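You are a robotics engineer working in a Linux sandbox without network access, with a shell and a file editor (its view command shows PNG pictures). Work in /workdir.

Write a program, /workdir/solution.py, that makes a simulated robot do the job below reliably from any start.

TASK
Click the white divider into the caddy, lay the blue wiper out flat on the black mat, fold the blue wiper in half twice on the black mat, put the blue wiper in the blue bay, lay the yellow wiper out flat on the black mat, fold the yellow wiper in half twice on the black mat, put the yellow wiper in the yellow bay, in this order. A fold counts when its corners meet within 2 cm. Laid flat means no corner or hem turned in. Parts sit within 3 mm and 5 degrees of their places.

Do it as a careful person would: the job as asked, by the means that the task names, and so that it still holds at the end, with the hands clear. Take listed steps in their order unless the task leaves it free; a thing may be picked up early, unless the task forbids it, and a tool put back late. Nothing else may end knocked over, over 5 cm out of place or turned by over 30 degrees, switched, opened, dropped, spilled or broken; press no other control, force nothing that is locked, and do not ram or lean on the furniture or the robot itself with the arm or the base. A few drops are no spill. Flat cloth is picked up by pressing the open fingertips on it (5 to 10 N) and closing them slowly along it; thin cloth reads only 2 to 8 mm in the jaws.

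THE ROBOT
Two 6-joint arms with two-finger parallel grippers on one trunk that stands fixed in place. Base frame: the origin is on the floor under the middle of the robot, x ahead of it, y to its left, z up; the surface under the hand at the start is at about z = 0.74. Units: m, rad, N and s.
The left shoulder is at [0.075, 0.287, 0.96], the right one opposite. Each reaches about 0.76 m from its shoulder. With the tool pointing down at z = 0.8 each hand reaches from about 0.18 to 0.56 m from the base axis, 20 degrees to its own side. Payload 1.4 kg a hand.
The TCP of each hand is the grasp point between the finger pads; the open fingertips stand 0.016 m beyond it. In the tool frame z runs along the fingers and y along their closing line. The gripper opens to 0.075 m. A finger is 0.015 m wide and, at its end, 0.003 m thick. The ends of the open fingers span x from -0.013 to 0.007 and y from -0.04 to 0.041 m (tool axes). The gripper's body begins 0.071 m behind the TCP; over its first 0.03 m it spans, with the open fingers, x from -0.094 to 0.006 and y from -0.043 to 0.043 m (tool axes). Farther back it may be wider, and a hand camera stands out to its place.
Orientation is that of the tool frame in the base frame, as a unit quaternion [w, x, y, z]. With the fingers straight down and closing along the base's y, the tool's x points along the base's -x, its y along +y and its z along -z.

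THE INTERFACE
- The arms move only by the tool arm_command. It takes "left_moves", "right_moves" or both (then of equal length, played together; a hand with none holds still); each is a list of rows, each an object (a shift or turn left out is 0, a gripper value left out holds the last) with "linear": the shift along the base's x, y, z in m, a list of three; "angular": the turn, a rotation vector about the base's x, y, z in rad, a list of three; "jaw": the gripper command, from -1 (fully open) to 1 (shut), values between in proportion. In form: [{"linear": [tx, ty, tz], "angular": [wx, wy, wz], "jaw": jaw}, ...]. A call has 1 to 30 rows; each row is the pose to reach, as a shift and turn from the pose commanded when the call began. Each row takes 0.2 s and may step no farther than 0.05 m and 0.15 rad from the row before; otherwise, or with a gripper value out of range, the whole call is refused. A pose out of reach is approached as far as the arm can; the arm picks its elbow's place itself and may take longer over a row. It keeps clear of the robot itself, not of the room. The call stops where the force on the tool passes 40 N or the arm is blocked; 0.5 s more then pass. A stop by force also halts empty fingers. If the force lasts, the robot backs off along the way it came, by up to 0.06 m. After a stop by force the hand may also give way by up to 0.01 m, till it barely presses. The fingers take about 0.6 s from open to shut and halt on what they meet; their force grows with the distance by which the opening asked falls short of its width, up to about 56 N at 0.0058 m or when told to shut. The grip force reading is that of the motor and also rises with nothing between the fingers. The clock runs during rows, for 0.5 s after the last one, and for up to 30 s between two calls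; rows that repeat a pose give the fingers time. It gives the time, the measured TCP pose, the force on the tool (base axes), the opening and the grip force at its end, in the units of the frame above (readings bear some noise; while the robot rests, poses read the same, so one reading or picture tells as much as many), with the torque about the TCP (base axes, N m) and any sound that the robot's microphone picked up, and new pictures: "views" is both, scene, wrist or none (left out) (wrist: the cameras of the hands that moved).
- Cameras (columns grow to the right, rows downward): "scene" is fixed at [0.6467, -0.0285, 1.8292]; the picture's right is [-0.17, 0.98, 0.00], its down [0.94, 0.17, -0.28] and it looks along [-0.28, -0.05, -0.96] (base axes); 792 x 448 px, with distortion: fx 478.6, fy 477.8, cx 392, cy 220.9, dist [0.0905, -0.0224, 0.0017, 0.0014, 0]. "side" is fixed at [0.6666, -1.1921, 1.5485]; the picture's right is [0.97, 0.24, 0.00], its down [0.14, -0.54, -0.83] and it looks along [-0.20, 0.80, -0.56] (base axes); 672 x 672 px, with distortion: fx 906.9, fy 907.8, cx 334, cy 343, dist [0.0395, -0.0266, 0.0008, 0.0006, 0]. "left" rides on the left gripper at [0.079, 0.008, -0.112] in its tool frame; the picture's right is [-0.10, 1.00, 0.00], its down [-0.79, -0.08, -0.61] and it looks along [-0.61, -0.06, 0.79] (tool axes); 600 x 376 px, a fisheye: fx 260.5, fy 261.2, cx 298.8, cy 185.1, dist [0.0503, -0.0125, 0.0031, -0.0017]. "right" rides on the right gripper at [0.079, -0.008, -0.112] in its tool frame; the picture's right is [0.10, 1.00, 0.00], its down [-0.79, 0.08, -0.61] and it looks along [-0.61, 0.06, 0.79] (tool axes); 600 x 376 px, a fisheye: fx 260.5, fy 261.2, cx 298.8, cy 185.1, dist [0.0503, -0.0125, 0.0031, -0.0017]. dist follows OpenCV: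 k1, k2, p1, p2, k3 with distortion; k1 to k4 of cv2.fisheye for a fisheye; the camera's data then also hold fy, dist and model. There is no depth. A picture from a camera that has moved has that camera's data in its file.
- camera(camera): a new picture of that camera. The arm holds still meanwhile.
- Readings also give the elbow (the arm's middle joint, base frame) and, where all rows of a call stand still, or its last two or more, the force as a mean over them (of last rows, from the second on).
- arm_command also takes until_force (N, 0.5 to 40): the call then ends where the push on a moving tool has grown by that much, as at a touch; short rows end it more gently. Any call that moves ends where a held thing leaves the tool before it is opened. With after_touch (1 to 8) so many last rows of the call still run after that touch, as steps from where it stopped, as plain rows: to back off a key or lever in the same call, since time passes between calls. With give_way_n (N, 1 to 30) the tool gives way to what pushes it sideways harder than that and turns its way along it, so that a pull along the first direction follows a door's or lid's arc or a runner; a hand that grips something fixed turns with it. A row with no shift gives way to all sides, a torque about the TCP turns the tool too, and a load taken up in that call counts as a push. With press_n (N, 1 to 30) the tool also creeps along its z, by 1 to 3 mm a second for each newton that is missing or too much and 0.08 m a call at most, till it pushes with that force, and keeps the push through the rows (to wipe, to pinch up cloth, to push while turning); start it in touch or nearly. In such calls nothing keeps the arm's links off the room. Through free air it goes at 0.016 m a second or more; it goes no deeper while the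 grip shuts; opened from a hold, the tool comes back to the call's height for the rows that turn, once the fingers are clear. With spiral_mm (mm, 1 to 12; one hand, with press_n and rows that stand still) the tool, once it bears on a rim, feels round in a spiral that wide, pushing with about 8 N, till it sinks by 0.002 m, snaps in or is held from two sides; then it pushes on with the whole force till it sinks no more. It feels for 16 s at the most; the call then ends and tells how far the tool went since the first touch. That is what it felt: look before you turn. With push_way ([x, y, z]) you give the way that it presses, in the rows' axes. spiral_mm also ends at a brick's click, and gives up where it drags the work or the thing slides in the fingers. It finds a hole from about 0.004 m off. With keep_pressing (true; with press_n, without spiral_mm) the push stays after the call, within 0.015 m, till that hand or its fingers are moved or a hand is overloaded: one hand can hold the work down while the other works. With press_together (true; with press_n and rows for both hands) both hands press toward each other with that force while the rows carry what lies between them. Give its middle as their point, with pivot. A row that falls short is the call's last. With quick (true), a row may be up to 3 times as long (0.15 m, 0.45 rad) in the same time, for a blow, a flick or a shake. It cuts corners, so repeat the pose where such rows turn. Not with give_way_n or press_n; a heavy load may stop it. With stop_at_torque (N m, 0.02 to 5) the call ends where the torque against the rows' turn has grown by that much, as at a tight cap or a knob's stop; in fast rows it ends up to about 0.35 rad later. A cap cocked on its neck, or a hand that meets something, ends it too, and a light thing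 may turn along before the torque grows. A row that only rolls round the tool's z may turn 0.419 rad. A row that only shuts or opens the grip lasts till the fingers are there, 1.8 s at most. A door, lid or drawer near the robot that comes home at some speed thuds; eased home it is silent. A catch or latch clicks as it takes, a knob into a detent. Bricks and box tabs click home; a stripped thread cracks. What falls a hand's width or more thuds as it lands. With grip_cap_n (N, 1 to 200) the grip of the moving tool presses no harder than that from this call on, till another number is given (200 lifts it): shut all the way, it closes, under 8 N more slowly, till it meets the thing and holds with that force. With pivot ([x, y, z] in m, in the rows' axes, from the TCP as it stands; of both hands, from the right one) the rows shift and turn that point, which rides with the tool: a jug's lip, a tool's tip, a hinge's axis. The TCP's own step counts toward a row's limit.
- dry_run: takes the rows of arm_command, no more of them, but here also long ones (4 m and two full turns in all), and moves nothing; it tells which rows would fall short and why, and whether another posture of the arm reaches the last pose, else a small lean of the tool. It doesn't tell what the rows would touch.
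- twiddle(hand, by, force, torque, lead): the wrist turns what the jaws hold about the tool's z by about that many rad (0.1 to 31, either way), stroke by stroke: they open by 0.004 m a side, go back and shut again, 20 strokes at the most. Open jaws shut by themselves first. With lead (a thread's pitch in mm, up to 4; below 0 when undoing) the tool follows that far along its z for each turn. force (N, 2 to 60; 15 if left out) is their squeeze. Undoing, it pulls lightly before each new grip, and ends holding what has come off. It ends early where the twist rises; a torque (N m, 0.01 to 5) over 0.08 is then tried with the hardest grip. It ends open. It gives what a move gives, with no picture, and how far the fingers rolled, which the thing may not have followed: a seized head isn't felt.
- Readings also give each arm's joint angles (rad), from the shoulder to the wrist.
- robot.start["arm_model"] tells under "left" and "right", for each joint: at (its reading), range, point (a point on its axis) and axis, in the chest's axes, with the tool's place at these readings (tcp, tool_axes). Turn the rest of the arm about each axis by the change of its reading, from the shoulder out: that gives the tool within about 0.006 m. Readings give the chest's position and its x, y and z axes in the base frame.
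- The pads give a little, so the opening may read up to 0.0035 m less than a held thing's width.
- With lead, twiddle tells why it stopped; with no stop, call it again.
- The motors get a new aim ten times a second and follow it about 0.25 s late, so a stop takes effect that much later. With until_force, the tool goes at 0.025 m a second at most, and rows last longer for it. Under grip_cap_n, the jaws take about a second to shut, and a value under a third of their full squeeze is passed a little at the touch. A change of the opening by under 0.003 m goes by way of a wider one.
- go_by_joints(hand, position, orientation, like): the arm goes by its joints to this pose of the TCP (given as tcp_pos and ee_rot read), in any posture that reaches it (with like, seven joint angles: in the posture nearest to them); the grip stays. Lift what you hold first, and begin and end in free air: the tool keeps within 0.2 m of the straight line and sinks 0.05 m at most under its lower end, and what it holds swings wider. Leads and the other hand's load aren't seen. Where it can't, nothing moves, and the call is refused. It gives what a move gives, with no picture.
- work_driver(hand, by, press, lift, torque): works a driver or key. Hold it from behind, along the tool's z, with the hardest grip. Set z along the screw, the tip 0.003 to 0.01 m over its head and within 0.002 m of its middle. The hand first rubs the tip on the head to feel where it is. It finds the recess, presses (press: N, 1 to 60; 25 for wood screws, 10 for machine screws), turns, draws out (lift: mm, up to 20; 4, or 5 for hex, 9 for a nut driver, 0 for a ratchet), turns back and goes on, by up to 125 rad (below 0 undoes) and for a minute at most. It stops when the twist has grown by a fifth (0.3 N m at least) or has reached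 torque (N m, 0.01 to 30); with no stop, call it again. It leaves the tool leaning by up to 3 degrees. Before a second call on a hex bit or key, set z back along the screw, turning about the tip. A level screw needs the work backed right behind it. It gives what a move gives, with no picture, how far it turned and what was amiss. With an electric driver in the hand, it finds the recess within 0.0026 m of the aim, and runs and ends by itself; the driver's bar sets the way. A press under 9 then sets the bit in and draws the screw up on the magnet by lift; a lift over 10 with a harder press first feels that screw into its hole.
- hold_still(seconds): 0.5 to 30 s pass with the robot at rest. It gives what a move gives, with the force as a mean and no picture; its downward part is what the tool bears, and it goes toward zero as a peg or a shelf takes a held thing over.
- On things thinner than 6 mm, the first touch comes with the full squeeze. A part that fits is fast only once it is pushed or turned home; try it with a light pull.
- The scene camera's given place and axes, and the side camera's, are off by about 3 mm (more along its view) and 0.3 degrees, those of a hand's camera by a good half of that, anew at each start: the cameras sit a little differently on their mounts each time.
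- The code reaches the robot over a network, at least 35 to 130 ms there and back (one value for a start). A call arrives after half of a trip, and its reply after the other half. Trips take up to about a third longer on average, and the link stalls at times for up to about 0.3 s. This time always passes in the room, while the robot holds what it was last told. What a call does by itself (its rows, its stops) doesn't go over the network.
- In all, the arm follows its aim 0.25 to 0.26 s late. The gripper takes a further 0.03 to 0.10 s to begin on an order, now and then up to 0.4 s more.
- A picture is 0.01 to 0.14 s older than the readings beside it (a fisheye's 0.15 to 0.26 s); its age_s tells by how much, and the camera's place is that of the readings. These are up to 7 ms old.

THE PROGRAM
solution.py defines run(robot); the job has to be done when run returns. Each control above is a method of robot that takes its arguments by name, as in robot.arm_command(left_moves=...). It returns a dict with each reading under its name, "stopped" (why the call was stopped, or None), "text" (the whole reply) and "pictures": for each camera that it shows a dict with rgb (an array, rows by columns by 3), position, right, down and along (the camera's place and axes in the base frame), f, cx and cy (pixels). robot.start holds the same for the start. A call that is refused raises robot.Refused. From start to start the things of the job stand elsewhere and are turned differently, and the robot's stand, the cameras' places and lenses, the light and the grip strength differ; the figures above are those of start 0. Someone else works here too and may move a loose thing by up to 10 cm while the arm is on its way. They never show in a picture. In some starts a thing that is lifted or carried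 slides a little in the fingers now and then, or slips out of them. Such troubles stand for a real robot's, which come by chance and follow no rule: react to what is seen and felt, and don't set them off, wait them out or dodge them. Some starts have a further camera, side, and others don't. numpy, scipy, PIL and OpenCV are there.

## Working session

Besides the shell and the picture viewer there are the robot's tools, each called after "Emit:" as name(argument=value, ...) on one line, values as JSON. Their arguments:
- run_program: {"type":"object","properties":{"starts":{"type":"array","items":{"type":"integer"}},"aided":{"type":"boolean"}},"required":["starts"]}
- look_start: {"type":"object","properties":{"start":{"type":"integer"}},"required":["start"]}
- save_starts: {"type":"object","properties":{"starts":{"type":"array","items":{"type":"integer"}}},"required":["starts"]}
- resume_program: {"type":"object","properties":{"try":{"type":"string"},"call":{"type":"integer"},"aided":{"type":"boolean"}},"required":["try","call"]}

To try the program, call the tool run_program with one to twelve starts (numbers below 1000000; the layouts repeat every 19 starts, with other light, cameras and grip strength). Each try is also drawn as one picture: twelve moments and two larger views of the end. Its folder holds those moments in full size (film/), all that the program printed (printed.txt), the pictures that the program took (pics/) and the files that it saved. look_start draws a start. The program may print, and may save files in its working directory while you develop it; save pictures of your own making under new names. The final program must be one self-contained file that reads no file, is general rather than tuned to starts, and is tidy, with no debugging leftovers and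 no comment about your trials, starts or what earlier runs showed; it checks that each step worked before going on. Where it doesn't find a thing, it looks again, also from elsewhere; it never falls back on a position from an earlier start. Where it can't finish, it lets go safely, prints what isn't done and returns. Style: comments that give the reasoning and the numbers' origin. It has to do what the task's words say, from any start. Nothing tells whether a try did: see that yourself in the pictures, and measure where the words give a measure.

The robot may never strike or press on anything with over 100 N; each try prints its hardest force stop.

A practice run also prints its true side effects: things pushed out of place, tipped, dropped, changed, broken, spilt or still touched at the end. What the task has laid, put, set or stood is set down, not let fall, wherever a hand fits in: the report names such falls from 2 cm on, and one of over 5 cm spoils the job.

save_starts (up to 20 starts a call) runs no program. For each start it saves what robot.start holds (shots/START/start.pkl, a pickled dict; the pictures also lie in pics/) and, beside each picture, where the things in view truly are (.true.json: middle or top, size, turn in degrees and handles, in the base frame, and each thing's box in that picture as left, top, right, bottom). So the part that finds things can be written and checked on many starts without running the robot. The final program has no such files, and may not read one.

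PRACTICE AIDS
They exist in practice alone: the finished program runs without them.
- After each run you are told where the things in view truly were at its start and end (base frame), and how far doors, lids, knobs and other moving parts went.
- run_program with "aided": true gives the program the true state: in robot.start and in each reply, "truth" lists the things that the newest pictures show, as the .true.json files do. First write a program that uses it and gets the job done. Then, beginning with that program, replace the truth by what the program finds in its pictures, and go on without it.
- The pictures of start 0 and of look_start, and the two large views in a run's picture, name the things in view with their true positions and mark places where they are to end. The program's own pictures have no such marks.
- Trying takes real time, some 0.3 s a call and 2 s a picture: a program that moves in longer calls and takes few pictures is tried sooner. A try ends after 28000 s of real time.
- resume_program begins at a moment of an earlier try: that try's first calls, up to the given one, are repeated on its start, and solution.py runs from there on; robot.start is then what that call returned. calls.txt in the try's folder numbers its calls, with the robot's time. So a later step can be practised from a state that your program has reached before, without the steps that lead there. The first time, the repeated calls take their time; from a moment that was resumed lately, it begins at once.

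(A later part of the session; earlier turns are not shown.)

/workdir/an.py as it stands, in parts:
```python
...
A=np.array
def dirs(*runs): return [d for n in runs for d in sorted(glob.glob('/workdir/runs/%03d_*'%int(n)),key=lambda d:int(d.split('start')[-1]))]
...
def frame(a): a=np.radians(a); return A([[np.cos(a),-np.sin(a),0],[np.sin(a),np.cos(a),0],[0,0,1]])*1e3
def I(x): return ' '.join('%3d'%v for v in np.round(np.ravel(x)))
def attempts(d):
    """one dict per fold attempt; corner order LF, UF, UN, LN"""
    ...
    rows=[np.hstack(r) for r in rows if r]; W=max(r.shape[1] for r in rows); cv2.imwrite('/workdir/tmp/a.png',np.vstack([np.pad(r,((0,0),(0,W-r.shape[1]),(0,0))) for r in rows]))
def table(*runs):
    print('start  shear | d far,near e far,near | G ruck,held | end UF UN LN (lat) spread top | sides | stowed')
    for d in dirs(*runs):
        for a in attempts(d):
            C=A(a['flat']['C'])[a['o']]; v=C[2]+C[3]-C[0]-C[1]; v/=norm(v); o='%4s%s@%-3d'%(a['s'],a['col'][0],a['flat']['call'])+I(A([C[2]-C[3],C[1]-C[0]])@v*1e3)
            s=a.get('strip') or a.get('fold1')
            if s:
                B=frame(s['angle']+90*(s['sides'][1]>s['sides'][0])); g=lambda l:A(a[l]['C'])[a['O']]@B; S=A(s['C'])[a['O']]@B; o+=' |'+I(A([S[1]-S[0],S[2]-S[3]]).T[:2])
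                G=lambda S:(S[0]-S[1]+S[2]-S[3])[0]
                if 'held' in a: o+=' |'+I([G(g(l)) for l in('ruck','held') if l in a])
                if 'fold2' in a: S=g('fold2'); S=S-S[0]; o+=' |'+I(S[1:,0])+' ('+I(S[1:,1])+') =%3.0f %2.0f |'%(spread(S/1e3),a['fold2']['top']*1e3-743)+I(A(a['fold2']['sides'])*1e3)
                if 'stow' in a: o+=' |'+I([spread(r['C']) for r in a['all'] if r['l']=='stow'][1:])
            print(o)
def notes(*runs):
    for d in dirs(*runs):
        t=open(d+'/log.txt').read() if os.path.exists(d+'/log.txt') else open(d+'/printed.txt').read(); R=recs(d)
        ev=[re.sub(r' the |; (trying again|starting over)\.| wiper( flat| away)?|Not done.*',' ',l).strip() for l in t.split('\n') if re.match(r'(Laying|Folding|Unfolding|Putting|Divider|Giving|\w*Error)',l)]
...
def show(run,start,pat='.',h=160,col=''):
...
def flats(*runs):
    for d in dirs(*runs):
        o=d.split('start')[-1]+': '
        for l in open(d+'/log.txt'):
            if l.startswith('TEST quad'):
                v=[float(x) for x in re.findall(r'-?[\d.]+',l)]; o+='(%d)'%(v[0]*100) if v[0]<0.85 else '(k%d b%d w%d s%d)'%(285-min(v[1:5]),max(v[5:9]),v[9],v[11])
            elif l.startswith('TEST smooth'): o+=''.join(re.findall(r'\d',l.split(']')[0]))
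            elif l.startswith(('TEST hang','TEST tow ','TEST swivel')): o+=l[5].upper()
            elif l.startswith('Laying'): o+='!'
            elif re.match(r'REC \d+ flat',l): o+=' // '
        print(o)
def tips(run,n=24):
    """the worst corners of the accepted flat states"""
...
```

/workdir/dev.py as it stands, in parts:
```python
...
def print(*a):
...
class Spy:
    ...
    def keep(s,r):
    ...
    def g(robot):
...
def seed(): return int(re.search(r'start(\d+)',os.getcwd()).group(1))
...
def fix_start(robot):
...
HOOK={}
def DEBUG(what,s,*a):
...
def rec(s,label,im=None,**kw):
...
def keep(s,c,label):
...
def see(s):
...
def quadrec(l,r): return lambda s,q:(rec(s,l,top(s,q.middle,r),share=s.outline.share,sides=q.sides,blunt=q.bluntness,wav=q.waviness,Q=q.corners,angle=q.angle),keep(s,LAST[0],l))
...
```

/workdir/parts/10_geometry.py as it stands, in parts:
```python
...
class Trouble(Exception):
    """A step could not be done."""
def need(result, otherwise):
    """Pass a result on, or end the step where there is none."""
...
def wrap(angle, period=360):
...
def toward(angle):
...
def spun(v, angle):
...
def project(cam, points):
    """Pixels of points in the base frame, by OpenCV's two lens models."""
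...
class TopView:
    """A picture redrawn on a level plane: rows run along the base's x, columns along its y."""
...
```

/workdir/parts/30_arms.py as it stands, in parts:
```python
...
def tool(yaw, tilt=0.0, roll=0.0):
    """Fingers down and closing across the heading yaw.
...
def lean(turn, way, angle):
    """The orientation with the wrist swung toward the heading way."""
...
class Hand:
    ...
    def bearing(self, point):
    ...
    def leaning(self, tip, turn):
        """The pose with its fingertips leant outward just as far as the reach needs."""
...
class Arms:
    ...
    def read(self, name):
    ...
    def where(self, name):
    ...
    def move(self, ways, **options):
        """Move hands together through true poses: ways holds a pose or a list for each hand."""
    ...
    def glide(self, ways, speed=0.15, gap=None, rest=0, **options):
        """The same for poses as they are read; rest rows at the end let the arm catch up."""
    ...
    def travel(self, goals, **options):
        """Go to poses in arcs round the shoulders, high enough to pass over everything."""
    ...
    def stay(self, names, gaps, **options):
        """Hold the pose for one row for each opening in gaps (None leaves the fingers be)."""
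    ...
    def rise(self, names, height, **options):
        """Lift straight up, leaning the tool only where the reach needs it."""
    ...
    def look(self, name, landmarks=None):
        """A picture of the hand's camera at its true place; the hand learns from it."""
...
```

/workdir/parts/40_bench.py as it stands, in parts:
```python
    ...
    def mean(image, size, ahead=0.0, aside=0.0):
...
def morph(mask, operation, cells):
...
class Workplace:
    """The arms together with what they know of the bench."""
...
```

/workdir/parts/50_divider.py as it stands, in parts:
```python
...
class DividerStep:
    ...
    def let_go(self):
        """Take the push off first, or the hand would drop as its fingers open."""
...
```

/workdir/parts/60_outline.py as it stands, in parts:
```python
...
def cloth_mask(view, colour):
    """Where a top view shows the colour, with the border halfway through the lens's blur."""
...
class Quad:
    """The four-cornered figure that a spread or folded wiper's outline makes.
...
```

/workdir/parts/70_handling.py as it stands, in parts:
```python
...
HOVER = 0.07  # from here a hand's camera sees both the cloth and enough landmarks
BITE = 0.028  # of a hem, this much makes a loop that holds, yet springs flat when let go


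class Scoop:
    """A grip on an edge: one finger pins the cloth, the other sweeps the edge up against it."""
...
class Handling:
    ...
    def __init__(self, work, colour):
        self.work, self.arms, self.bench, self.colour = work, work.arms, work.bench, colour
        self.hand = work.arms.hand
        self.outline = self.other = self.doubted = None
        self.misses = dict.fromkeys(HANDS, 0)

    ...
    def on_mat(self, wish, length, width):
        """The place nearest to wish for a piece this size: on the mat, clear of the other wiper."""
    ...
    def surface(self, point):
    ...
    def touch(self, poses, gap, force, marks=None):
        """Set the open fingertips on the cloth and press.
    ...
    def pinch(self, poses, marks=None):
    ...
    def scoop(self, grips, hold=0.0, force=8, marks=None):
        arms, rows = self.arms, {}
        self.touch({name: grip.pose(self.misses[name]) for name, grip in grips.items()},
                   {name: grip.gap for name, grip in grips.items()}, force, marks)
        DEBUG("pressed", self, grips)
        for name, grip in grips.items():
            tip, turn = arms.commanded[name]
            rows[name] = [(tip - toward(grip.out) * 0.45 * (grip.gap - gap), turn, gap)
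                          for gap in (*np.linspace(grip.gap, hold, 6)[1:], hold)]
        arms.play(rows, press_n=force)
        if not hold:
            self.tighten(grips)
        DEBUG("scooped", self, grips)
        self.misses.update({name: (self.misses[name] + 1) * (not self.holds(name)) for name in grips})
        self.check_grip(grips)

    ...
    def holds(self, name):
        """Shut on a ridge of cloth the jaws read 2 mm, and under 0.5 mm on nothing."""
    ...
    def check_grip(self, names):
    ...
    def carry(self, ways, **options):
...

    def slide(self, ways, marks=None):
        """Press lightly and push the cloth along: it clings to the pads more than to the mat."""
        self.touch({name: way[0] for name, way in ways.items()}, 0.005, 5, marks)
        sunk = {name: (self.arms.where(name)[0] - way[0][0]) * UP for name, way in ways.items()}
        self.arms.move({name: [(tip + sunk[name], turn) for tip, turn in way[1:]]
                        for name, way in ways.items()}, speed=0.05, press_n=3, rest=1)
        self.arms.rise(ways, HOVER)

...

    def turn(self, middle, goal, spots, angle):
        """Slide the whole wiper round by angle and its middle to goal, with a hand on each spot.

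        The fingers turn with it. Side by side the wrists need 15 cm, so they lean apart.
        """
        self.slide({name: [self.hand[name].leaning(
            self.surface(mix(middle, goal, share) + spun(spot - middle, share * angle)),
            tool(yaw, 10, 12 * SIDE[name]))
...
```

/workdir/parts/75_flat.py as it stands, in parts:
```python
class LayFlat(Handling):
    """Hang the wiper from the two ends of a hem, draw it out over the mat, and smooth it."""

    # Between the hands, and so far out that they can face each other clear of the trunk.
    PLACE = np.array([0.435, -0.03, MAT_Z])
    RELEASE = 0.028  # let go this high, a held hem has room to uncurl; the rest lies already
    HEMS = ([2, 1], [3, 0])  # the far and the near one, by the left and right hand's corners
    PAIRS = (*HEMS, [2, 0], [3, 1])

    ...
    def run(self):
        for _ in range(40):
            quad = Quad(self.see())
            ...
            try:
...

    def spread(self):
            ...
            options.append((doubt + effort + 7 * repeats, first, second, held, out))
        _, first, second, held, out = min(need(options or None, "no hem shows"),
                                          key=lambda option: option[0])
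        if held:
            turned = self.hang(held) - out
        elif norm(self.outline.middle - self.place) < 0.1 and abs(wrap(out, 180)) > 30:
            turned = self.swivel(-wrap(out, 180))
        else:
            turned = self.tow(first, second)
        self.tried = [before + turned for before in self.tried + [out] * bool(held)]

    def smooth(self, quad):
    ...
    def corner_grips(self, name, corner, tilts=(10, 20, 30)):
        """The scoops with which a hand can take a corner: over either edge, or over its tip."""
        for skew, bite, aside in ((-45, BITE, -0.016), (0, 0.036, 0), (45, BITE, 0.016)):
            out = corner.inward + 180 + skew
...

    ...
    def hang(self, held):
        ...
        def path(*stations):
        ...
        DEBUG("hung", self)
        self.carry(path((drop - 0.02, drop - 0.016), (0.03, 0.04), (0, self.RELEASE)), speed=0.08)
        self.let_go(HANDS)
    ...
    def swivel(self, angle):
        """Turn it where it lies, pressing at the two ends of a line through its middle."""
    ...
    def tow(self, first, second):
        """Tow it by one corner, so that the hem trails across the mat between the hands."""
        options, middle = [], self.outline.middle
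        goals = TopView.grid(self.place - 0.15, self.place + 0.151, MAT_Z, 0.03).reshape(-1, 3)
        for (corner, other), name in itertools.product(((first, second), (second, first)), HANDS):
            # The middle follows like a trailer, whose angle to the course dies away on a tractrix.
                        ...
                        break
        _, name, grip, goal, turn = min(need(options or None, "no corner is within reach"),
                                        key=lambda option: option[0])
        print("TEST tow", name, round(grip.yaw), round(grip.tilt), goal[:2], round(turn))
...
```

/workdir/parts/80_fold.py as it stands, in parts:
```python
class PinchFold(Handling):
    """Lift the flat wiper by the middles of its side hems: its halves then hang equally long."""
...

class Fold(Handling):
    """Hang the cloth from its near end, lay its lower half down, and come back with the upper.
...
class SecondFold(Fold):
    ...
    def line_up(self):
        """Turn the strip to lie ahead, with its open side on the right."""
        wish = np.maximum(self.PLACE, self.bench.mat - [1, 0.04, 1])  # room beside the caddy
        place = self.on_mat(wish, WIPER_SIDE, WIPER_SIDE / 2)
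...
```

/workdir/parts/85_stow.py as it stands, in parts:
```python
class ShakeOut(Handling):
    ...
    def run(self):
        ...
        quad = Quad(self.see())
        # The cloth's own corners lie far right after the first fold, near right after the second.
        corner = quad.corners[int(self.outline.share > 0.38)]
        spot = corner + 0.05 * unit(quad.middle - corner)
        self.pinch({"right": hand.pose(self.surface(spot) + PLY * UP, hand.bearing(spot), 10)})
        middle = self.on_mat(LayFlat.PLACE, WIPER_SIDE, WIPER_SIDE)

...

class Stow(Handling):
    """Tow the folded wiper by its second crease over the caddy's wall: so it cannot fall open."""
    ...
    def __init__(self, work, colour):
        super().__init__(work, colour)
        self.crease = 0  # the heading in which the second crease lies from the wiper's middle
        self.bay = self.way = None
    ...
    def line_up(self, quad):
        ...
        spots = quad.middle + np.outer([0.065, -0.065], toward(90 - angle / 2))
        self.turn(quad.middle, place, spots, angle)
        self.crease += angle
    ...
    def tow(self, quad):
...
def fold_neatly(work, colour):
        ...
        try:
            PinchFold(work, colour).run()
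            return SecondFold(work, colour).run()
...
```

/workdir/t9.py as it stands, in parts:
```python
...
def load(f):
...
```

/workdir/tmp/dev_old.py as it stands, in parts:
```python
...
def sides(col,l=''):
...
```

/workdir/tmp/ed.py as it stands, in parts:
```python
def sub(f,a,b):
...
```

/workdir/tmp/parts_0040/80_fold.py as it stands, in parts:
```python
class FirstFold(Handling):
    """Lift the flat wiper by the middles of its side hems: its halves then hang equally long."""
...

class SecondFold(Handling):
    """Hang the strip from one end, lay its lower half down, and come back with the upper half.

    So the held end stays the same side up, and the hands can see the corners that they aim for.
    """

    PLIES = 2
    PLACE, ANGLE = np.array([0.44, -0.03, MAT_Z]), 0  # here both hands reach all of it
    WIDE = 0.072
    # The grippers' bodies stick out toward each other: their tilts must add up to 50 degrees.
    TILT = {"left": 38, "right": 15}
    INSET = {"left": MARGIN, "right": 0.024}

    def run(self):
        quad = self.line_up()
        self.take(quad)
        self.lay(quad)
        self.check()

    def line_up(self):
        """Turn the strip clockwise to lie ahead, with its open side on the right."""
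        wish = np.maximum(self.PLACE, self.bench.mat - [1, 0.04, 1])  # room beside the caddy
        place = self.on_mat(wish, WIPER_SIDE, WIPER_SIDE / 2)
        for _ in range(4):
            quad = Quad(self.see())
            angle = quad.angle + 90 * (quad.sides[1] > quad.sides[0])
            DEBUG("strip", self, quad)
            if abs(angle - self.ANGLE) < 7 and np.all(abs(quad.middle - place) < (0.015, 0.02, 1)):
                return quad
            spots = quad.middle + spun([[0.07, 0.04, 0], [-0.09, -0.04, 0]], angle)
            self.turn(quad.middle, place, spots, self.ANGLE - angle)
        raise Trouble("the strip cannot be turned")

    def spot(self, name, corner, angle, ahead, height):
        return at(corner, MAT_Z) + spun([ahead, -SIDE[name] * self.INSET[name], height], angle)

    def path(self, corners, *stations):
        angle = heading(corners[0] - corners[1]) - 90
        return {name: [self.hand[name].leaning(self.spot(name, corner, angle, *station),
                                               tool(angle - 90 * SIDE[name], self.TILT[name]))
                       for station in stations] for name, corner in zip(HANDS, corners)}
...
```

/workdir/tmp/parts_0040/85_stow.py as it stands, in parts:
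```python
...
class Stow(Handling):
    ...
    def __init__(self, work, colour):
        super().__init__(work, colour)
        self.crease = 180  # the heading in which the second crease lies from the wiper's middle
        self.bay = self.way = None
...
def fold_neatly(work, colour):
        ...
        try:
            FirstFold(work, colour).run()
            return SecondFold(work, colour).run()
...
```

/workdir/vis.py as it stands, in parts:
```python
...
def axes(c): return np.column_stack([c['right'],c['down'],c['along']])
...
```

View /workdir/tmp/a.png

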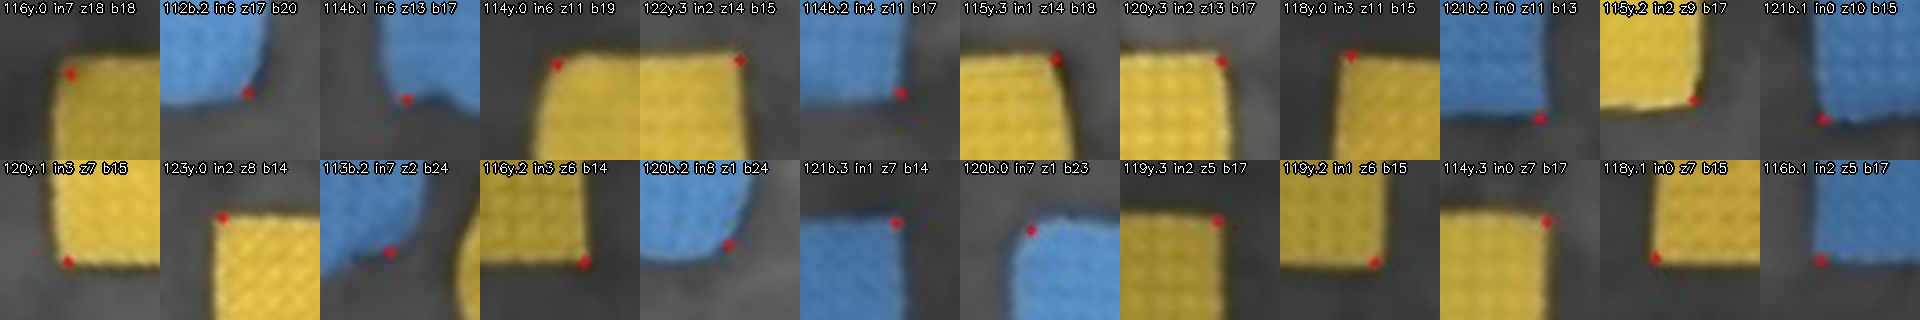

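```bash
cd /workdir && cat > tmp/t.py <<'EOF'
import sys; sys.path.insert(0,'/workdir')
import dev,pickle
from an import *
print('id | dist N-F L U | seen N-F, lat, G | hung dist L U | end L U')
for d in dirs(164):
    for a in attempts(d):
        if 'fold2' not in a: continue
        s=a['strip']; B=frame(s['angle']); g=lambda l:A(a[l]['C'])[a['O']]@B
        R=A(a['tips_r']['tip'])@B; H=g('held'); D=norm((H-R)[:,:2],axis=1); E=g('fold2'); o=[]
        for r in [r for r in a['all'] if r['l']=='tips_r'][-2:]:
            cam=pickle.load(open(glob.glob(d+'/k%03d_*tips.pkl'%r['i'])[0],'rb'))[0]; tip=cam['hand'][0]
            v=dev.TopView(cam,tip-(0.2,0.11,0),tip+(0.2,0.11,0),dev.MAT_Z+0.004,0.0007); p=(v.points[dev.morph(dev.cloth_mask(v,a['col']),cv2.MORPH_OPEN,2)]-tip)@B
            f,n=(p[np.argsort(p@[k,-1,0])[-3:]].mean(0)[:2] for k in(1,-1)); o+=[norm(n)-norm(f),f[1],n[1],tip[2]*1e3-743]
        print(a['s']+a['col'][0],'|',I([D[3]-D[0],D[2]-D[1]]),'|',I(o[:4]),'|',I(o[4:]),'|',I((E[3]-E[0])[:2]),',',I((E[2]-E[1])[:2]))
EOF
python3 tmp/t.py
```

```text
id | dist N-F L U | seen N-F, lat, G | hung dist L U | end L U
100b |   0  12 |   8   2  -3   4 |   3 -15 -24   4 |  -3   7 ,   4   9
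100y |  -4 -10 |   1 -20 -19   3 |  -5 -40 -48   4 | -13 -18 , -11   2
102b |   1  20 |   5  -5 -15   8 |   5 -26 -34   8 |   0  24 ,  13  15
102y |  14  10 |   3 -14 -13   8 |  12 -32 -34   9 |  -1   9 , -43  24
103b | -19  18 |  19  -1  -1   9 | -11   3 -30   9 | -16  -8 ,  18  11
103y |  13  -7 |   4  -7   1   9 |   5 -29 -26   9 |  14   9 ,  -3   7
105b | -22  -6 |   1  -4 -13  10 | -17 -23 -35  11 | -27 -18 , -19 -23
105y |  30  13 |   2   4   5  10 |  19 -19 -10  10 | -14  58 , -23  44
106b |   0   8 |   2  -2   0   5 |  -1 -19 -17   5 |  -1   2 ,  -5  -4
106y |  -7   3 |   5 -17   7   5 |  -3 -29 -16   5 | -18  -8 ,  -1  26
109b | -19  -4 |   0 -11  -9   8 | -14 -26 -32   8 | -30 -17 , -19 -18
109y |  -5  11 |  -2 -10 -16   7 |  -4 -27 -34   8 | -14  -6 ,  -5 -10
110b |  -8  18 |   1  -7   0   6 |  -6 -24 -19   7 | -16  -2 ,   4   3
110y | -27   2 |   6  -6  -9   6 |  -9 -26 -38   6 | -17   5 ,  -1  -6
```

```bash
cd /workdir && cp parts/80_fold.py tmp/80_fold_z217.py && cat > tmp/e1.py <<'EOF'
from ed import sub
f='/workdir/parts/80_fold.py'; s=open(f).read()
s=s[:s.index('class Fold(Handling)')].replace('PinchFold','FirstFold')+'''class SecondFold(Handling):
    """Gather the strip's middle into a ruck, lift it by that, and draw its halves out together.

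    So no finger comes near the corners, where a grip would leave a lasting crease.
    """

    PLIES = 2
    # Lying so, the strip is within both hands' reach from its sides, and of their wrists' roll.
    PLACE, ANGLE = np.array([0.44, -0.03, MAT_Z]), 12
    INSET, WIDE, RUCK = 0.02, OPEN - 0.001, 0.036

    def run(self):
        quad = self.line_up()
        self.take_crease(quad)
        drop = self.take_hems(quad)
        self.lay(quad, drop)
        self.check()

    def line_up(self):
        """Turn the strip clockwise to lie ahead, with its open side on the right."""
        wish = np.maximum(self.PLACE, self.bench.mat - [1, 0.04, 1])  # room beside the caddy
        place = self.on_mat(wish, WIPER_SIDE, WIPER_SIDE / 2)
        for _ in range(4):
            quad = Quad(self.see())
            angle = quad.angle + 90 * (quad.sides[1] > quad.sides[0])
            DEBUG("strip", self, quad)
            if abs(angle - self.ANGLE) < 7 and np.all(abs(quad.middle - place) < (0.02, 0.03, 1)):
                return quad
            spots = quad.middle + spun([[0.07, 0.04, 0], [-0.09, -0.04, 0]], angle)
            self.turn(quad.middle, place, spots, self.ANGLE - angle)
        raise Trouble("the strip cannot be turned")

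    def around_tips(self, name, quad):
        """The fingertips' place, and the cloth that the hand sees from there in the strip's axes."""
        cam = self.arms.look(name)
        tip = cam["hand"][0]
        view = TopView(cam, tip - (0.2, 0.11, 0), tip + (0.2, 0.11, 0), MAT_Z + 2 * PLY, 0.0007)
        points = view.points[morph(cloth_mask(view, self.colour), cv2.MORPH_OPEN, 2)]
        need(len(points) > 1000, "the strip is not in view")
        DEBUG("tips", self, cam, name)
        return tip, spun(points - tip, -quad.angle)

    def open_corners(self, quad):
        """The far and the near end of the open side, from the right fingertips."""
        points = self.around_tips("right", quad)[1]
        corners = np.array([points[np.argsort(points @ [end, -1, 0])[-3:]].mean(0) for end in (1, -1)])
        print("TEST corners", (corners[:, :2] * 1e3).round().tolist())
        return corners

    def step_along(self, name, quad, step, height, **options):
        """Lift the fingertips off, shift them along the strip, and stop them this much higher."""
        need(abs(step) < 0.025, "it has been moved")
        tip, turn = self.arms.commanded[name]
        self.arms.glide({name: [(tip + share * step * toward(quad.angle) + z * UP, turn)
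                                for share, z in ((0, 0.01), (1, 0.016), (1, height))]},
                        speed=0.05, **options)

    def centre(self, name, quad, miss, force):
        """Step the pressing fingertips along the strip till miss() says they span its middle."""
        for _ in range(3):
            step = miss()
            if abs(step) < 0.002:
                return
            self.step_along(name, quad, step, 0.004)
            self.arms.stay([name], [None] * 4, press_n=force, views="wrist")

    def take_crease(self, quad):
        ends = quad.corners[2:]

        def miss():
            """Told once by the landmarks, and once by the strip's two ends where both show."""
            tip, points = self.around_tips("left", quad)
            along = points[np.abs(points[:, 1]) < 0.008, 0]
            told = [(ends.mean(0) - tip) @ toward(quad.angle)]
            if len(along) and abs(np.ptp(along) - quad.sides[2]) < 0.008:
                told.append((along.min() + along.max()) / 2)
            return np.mean(told)

        spot = self.surface(ends.mean(0) - self.INSET * toward(quad.angle + 90))
        self.touch({"left": (spot, tool(quad.angle - 90, 29))}, P["lwide"], 6)
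        self.centre("left", quad, miss, 6)
        self.arms.stay(["left"], [*np.linspace(P["lwide"], 0, 9)[1:], 0, 0], press_n=6)
        DEBUG("crease", self, quad)
        self.check_grip(["left"])

    def take_hems(self, quad):
        """Gives the length that is left free on either side of the right hand's grip."""
        arms, across = self.arms, toward(quad.angle + 90)
        held, left = arms.where("left")[0], tool(quad.angle - 90, LOW_TILT)
        self.carry({"left": (held + P["up"] * UP, left)}, speed=0.06)
        right = tool(quad.angle - 90, -35)
        over = at(quad.corners[:2].mean(0) + 0.01 * across, MAT_Z + 0.055)
        need(arms.travel({"right": (over, right)}, gap=self.WIDE, views="wrist"), "a hand could not get there")
        tip, points = self.around_tips("right", quad)
        middle = (points[:, 0].min() + points[:, 0].max()) / 2
        hem = max(points[np.abs(points[:, 0] - middle - side * 0.047) < 0.003, 1].min(initial=0.04)
                  for side in (1, -1))
        spot = at(tip + spun([middle, hem + self.INSET, 0], quad.angle), MAT_Z + 0.01)
        need(arms.move({"right": [(spot + height * UP, right) for height in (0.03, 0)]}, speed=0.05),
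             "a hand was blocked")

        def miss():
            return self.open_corners(quad)[:, 0].mean() + P["bias"]

        arms.stay(["right"], [None] * 4, press_n=P["F"], views="wrist")
        self.centre("right", quad, miss, P["F"])
        arms.stay(["right"], np.linspace(self.WIDE, P["ruck"], 6)[1:], press_n=P["F"])
        self.carry({"left": (held + P["pull"] * across + 0.008 * UP, left)}, speed=0.06)
        DEBUG("ruck", self, quad)
        step, height = miss(), P["hover"]
        for _ in range(4):
            self.step_along("right", quad, step, height, gap=self.RUCK)
            arms.stay(["right"], [0.024, 0.012, 0, 0, 0], views="wrist")
            corners = self.open_corners(quad)
            step, height = corners[:, 0].mean() + P["bias"], 0
            DEBUG("held", self, quad)
            if abs(step) < 0.002:
                break
            arms.stay(["right"], [0.02, self.RUCK])
        else:
            arms.stay(["right"], [0.024, 0.012, 0, 0, 0])
        self.check_grip(HANDS)
        return np.ptp(corners[:, 0]) / 2 - 0.004

    def lay(self, quad, drop):
        arms, drops = self.arms, {"left": (WIPER_SIDE - P["lwide"]) / 2 + 0.005, "right": drop}
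        middle = self.on_mat(at((0.41, quad.middle[1] - 0.01), MAT_Z), WIPER_SIDE / 2 + 0.02, WIPER_SIDE / 2)
        turns = {"left": tool(quad.angle - 90, 33), "right": tool(quad.angle - 85, -28)}

        def pose(name, ahead, height, slope):
            """slope: how far the cloth below the grips has swung from hanging to trailing."""
            along = Rotation.from_euler("y", -slope, degrees=True).apply(-UP) * (0.11 - drops[name])
            place = along + [ahead, SIDE[name] * (quad.sides[1::2].mean() / 2 - self.INSET - P["slack"]), height]
            return self.hand[name].leaning(middle + spun(place, quad.angle),
                                           lean(turns[name], quad.angle + 180, min(slope, P["roll"])))

        def path(*stations):
            return {name: [pose(name, *station) for station in stations] for name in HANDS}

        start = (quad.middle - middle) @ toward(quad.angle)
        self.carry(path((start, 0.08, 0), (start + 0.02, 0.15, 0), (0.175, 0.145, 0)), speed=0.07, rest=4)
        DEBUG("hung2", self)
        self.carry(path((0.11, 0.1, 10), (0.04, 0.075, 25), (-0.03, 0.022, 70), (-0.04, 0.014, 85)), speed=0.07)
        DEBUG("down", self)
        arms.stay(HANDS, [0.022, 0.032, 0.032])
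        arms.glide({name: (tip - turn.apply([0, 0, 0.05]), turn) for name, (tip, turn) in arms.commanded.items()},
                   speed=0.05, gap=0.035)
        arms.move({name: self.hand[name].leaning(arms.where(name)[0] + [0, 0.04 * SIDE[name], 0.06],
                                                 tool(-60, 10)) for name in HANDS})

    def check(self):
        quad = Quad(self.see())
        DEBUG("fold2", self, quad)
        need(quad.sides.max() < P["most"] and self.outline.share > 0.2, "the corners of the second fold do not meet")


P = dict(F=8, bias=0.0015, up=0.055, pull=0.012, roll=30, hover=0.003, ruck=0.036, lwide=0.074, slack=0.0,
         most=0.158, tries=5, shear=0.003, sbite=0.031, aside=0.0, towz=0.03, over=0.06, end=0.065, rounds=40)


'''
open(f,'w').write(s)
sub(85,'PinchFold(work','FirstFold(work')
sub(85,'self.crease = 0  #','self.crease = 180  #')
sub(85,'''        # The cloth's own corners lie far right after the first fold, near right after the second.
        corner = quad.corners[int(self.outline.share > 0.38)]
''','''        corner = quad.corners[1]  # after either fold, the far right one is the cloth's own
''')
sub(70,'''        self.slide({name: [self.hand[name].leaning(
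            self.surface(mix''','''        angle += np.clip(angle, -1, 1) * min(abs(angle), lag)
        self.slide({name: [self.hand[name].leaning(
            self.surface(mix''')
sub(70,'def turn(self, middle, goal, spots, angle):','def turn(self, middle, goal, spots, angle, lag=9):')
sub(85,'self.turn(quad.middle, place, spots, angle)','self.turn(quad.middle, place, spots, angle, 3)')
# LayFlat: skip corners that were missed twice, try every hem, fall back on any edge
sub(75,'range(40)','range(P["rounds"])')
sub(75,'''        _, first, second, held, out = min(need(options or None, "no hem shows"),
                                          key=lambda option: option[0])
        if held:
            turned = self.hang(held) - out
        elif norm(self.outline.middle - self.place) < 0.1 and abs(wrap(out, 180)) > 30:
            turned = self.swivel(-wrap(out, 180))
        else:
            turned = self.tow(first, second)
        self.tried = [before + turned for before in self.tried + [out] * bool(held)]
''','''        for _, first, second, held, out in sorted(options, key=lambda option: option[0]):
            if held:
                turned = self.hang(held) - out
            elif norm(self.outline.middle - self.place) < 0.1 and abs(wrap(out, 180)) > 30:
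                turned = self.swivel(-wrap(out, 180))
            else:
                turned = self.tow(first, second)
            if turned is not None:
                self.tried = [before + turned for before in self.tried + [out] * bool(held)]
                break
        else:
            self.fetch()
        self.missed.clear()

    def fetch(self):
        """With no corner to be had, lift it by any fold and trail it across the mat."""
        outline = self.outline
        name = min(HANDS, key=lambda name: norm(self.hand[name].base - outline.middle))
        hand, inner = self.hand[name], outline.view.points[outline.depth > 0.5 * min(outline.depth.max(), 0.05)]
        spot = self.surface(inner[norm(inner - mix(self.place, hand.base, 0.3), axis=1).argmin()])
        print("TEST fetch", name, spot)
        self.pinch({name: hand.pose(spot, hand.bearing(spot), 10)})
        self.trail(name, 0.3)
''')
sub(75,'''        for skew, bite, aside in ((-45''','''        if sum(norm(pin - corner.tip) < 0.055 for pin in self.missed) >= 3:
            return
        for skew, bite, aside in ((-45''')
sub(75,'''        _, name, grip, goal, turn = min(need(options or None, "no corner is within reach"),
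                                        key=lambda option: option[0])''','''        if not options:
            return None
        _, name, grip, goal, turn = min(options, key=lambda option: option[0])''')
sub(75,'''so that the hem trails across the mat between the hands."""''','''so that the hem trails across the mat between the hands.

        Gives the angle by which that has turned it, or None if neither corner is within reach.
        """''')
sub(70,'self.misses = dict.fromkeys(HANDS, 0)','self.missed = []  # where scoops have come up empty')
sub(70,'grip.pose(self.misses[name])','grip.pose(sum(norm(pin - grip.pin) < 0.04 for pin in self.missed))')
sub(70,'self.misses.update({name: (self.misses[name] + 1) * (not self.holds(name)) for name in grips})','self.missed += [grip.pin for name, grip in grips.items() if not self.holds(name)]')
sub(70,'''    def slide(self, ways''','''    def trail(self, name, drop):
        """Lift what one hand holds till it hangs free, and lay it out toward that hand's side."""
        hand, middle = self.hand[name], self.on_mat(BETWEEN_HANDS, WIPER_SIDE, WIPER_SIDE)

        def path(*stations):
            places = [middle + [0, aside * SIDE[name], height] for aside, height in stations]
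            return {name: [hand.pose(place, hand.bearing(place), 10) for place in places]}

        self.arms.rise([name], 0.06)
        self.carry(path((-0.03, 0.2), (-0.1, drop + 0.02)), rest=5)
        DEBUG("shaken", self)
        self.carry(path((-0.08, drop - 0.08), (0.13, 0.04), (0.16, RELEASE)), speed=0.1)
        self.let_go([name])

    def slide(self, ways''')
sub(70,'''yet springs flat when let go
''','''yet springs flat when let go
RELEASE = 0.028  # let go this high, a held hem has room to uncurl; the rest lies already
BETWEEN_HANDS = np.array([0.435, -0.03, MAT_Z])  # here they can face each other clear of the trunk
''')
sub(75,'''    # Between the hands, and so far out that they can face each other clear of the trunk.
    PLACE = np.array([0.435, -0.03, MAT_Z])
    RELEASE = 0.028  # let go this high, a held hem has room to uncurl; the rest lies already
''','')
sub(75,'self.PLACE','BETWEEN_HANDS'); sub(75,'self.RELEASE','RELEASE')
f='/workdir/parts/85_stow.py'; s=open(f).read()
s=s[:s.index('        middle = self.on_mat(LayFlat.PLACE')]+'        self.trail("right", drop)\n\n\n'+s[s.index('class Stow'):]; open(f,'w').write(s)
EOF
cd tmp && python3 e1.py && cd .. && cat >> dev.py <<'EOF'
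def closeup(s,q):
    quadrec('fold2',0.12)(s,q); a=s.arms; k=q.corners[1]
    a.travel({'right':s.hand['right'].pose(at(k+spun([-0.03,0.05,0],q.angle),MAT_Z+0.04),q.angle+100,25)},gap=OPEN,views='wrist'); c=a.look('right'); x,y=np.clip(project(c,k),70,[530,300]).astype(int)
    rec(s,'close',cv2.resize(c['rgb'][y-70:y+70,x-70:x+70]*1.3,None,fx=2,fy=2),Q=q.corners); keep(s,c,'close')
def _down(s):
    c=s.arms.look('right'); rec(s,'down',c['rgb'][20:320,100:500]*1.3,tip=c['hand'][0],ltip=s.arms.where('left')[0]); keep(s,c,'down')
HOOK.update(fold2=closeup,held=lambda s,q:rec(s,'held',ltip=s.arms.where('left')[0]),ruck=lambda s,q:rec(s,'ruck'),down=_down,crease=lambda s,q:s.around_tips('left',q))
def lab(robot,variants,**kw):
    """both wipers, no divider; the variant goes by start and colour"""
    P.update(most=0.2,tries=1,rounds=12,stows=4); P.update(kw); base=dict(P); w=Workplace(robot)
    for k,col in enumerate(BAYS):
        i=(seed()+k*(1+seed()//len(variants)%max(len(variants)-1,1)))%len(variants); P.update(base); P.update(variants[i]); print('VARIANT',col,i)
        try: fold_neatly(w,col); Stow(w,col).run(); print('Done:',col)
        except Trouble as t: print('Giving up:',t); return
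EOF
python3 - <<'EOF'
s=open('/workdir/an.py').read()
s=s.replace("""o='%4s%s@%-3d'%(a['s'],a['col'][0],a['flat']['call'])+I(A([C[2]-C[3],C[1]-C[0]])@v*1e3)""","""V=re.search('VARIANT '+a['col']+' (.)',open(d+'/log.txt').read()); o='%s%4s%s@%-3d'%(V[1] if V else '',a['s'],a['col'][0],a.get('strip',a['flat'])['call'])+I(A([C[2]-C[3]+C[1]-C[0]])@v*500)""")
s=s.replace("""o+=' |'+I([G(g(l)) for l in('ruck','held') if l in a])""","""o+=' |'+I([G(A(r['C'])[a['O']]@B) for r in ([r for r in a['all'] if r['l']=='tips_r'][0],a['all'][a['all'].index(a['ruck'])+1],a['held'])])+' x%d e%s g%.1f'%(sum(r['l']=='held' for r in a['all']),I([norm((g('held')-A(a['tips_r']['tip'])@B)[:,:2],axis=1)@[-.5,-.5,.5,.5]]),a['held']['gap'][1]*1e3)""")
s=s.replace("""if r['l']=='stow'][1:])
            print(o)
def notes""","""if r['l']=='stow'][1:])
            rows.append(o)
    print('\\n'.join(sorted(rows)))
def notes""").replace("def table(*runs):\n","def table(*runs):\n    rows=[]\n").replace("('TEST hang','TEST tow ','TEST swivel')","('TEST hang','TEST tow l','TEST tow r','TEST swivel','TEST fetch')")
open('/workdir/an.py','w').write(s)
EOF
cat > solution.py <<'EOF'
import sys; sys.path.insert(0,'/workdir')
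from dev import *
@guard
def run(robot):
    fix_start(robot); w=Workplace(robot); P.update(most=0.2); FirstFold(w,'blue').run(); SecondFold(w,'blue').run(); Stow(w,'blue').run()
EOF
```

```text
(no output)
```

Emit:
resume_program(try="202_start104", call=52, aided=true)

```text
start 104: the program ran to its end; ended at 360 s after 61 calls; force stops 0; side effects: none; picture: runs/218_start104/film.png
truly, at the start (base frame, m): white divider middle [0.377, -0.279, 0.771], turned -4.0 degrees; blue wiper middle [0.295, 0.271, 0.76], its own corners [[0.241, 0.359, 0.741], [0.261, 0.258, 0.741], [0.294, 0.175, 0.741], [0.361, 0.342, 0.743]], 31% lying open; black mat top [0.42, -0.04, 0.743], turned -90.0 degrees; blue bay top [0.306, -0.41, 0.744], turned -90.0 degrees; yellow wiper middle [0.573, 0.25, 0.757], its own corners [[0.564, 0.323, 0.741], [0.629, 0.239, 0.741], [0.614, 0.137, 0.744], [0.459, 0.299, 0.741]], 35% lying open; yellow bay top [0.494, -0.41, 0.744], turned -90.0 degrees; wiper caddy middle [0.4, -0.41, 0.758], turned -90.0 degrees
truly, at the end (base frame, m): white divider middle [0.4, -0.41, 0.775], turned -90.0 degrees; blue wiper middle [0.348, -0.05, 0.749], its own corners [[0.424, 0.016, 0.744], [0.404, 0.011, 0.746], [0.429, 0.001, 0.747], [0.419, 0.011, 0.747]], 26% lying open; black mat top [0.42, -0.04, 0.743], turned -90.0 degrees; blue bay top [0.306, -0.41, 0.744], turned -90.0 degrees; yellow wiper middle [0.573, 0.25, 0.757], its own corners [[0.564, 0.323, 0.741], [0.629, 0.239, 0.741], [0.614, 0.137, 0.744], [0.459, 0.299, 0.741]], 35% lying open; yellow bay top [0.494, -0.41, 0.744], turned -90.0 degrees; wiper caddy middle [0.4, -0.41, 0.758], turned -90.0 degrees; folded blue t-shirt middle [0.402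, 0.851, 0.769], turned -89.0 degrees; folded blue t-shirt middle [0.41, 0.842, 0.749], turned -91.0 degrees
EXC
```

```bash
cd /workdir && python3 an.py table 218; grep -h '>>\|TEST c\|TEST stage\|Error\|Trouble' runs/218*/log.txt | cut -c1-150; python3 an.py runs 218 'strip|tips|hung|down|fold2|close|stow' 200
```

```text
02:05:26
start  shear | d far,near e far,near | G ruck,held | end UF UN LN (lat) spread top | sides | stowed
 104b@20  -8 | -1   3   0 -15 |  1   4  13 x1 e  5 g4.6 | -6 -13  -7 (  5  -6  20) = 27 22 |140 154 143 144 | 27  27  27  27  27  27  27  27  27
TEST corners [[118.0, -6.0], [-119.0, -5.0]]
TEST corners [[99.0, -17.0], [-101.0, -12.0]]
TEST corners [[82.0, -30.0], [-85.0, -21.0]]
TEST stage 63 [0.0995 0.0274 0.0015]
TEST stage -2 [ 0.0147 -0.0015  0.0015]
TEST stage -2 [ 0.0144 -0.0015  0.0015]
TEST stage -2 [ 0.0145 -0.0015  0.0015]
TEST stage -2 [ 0.0145 -0.0014  0.0015]
TEST stage -2 [ 0.0144 -0.0014  0.0015]
TEST stage -2 [ 0.0144 -0.0016  0.0015]
TEST stage -2 [ 0.0145 -0.0015  0.0015]
TEST stage -2 [ 0.0145 -0.0016  0.0015]
TEST stage -2 [ 0.0143 -0.0017  0.0015]
    raise Trouble("it is not inside its bay")
dev.Trouble: it is not inside its bay
02:05:26
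```

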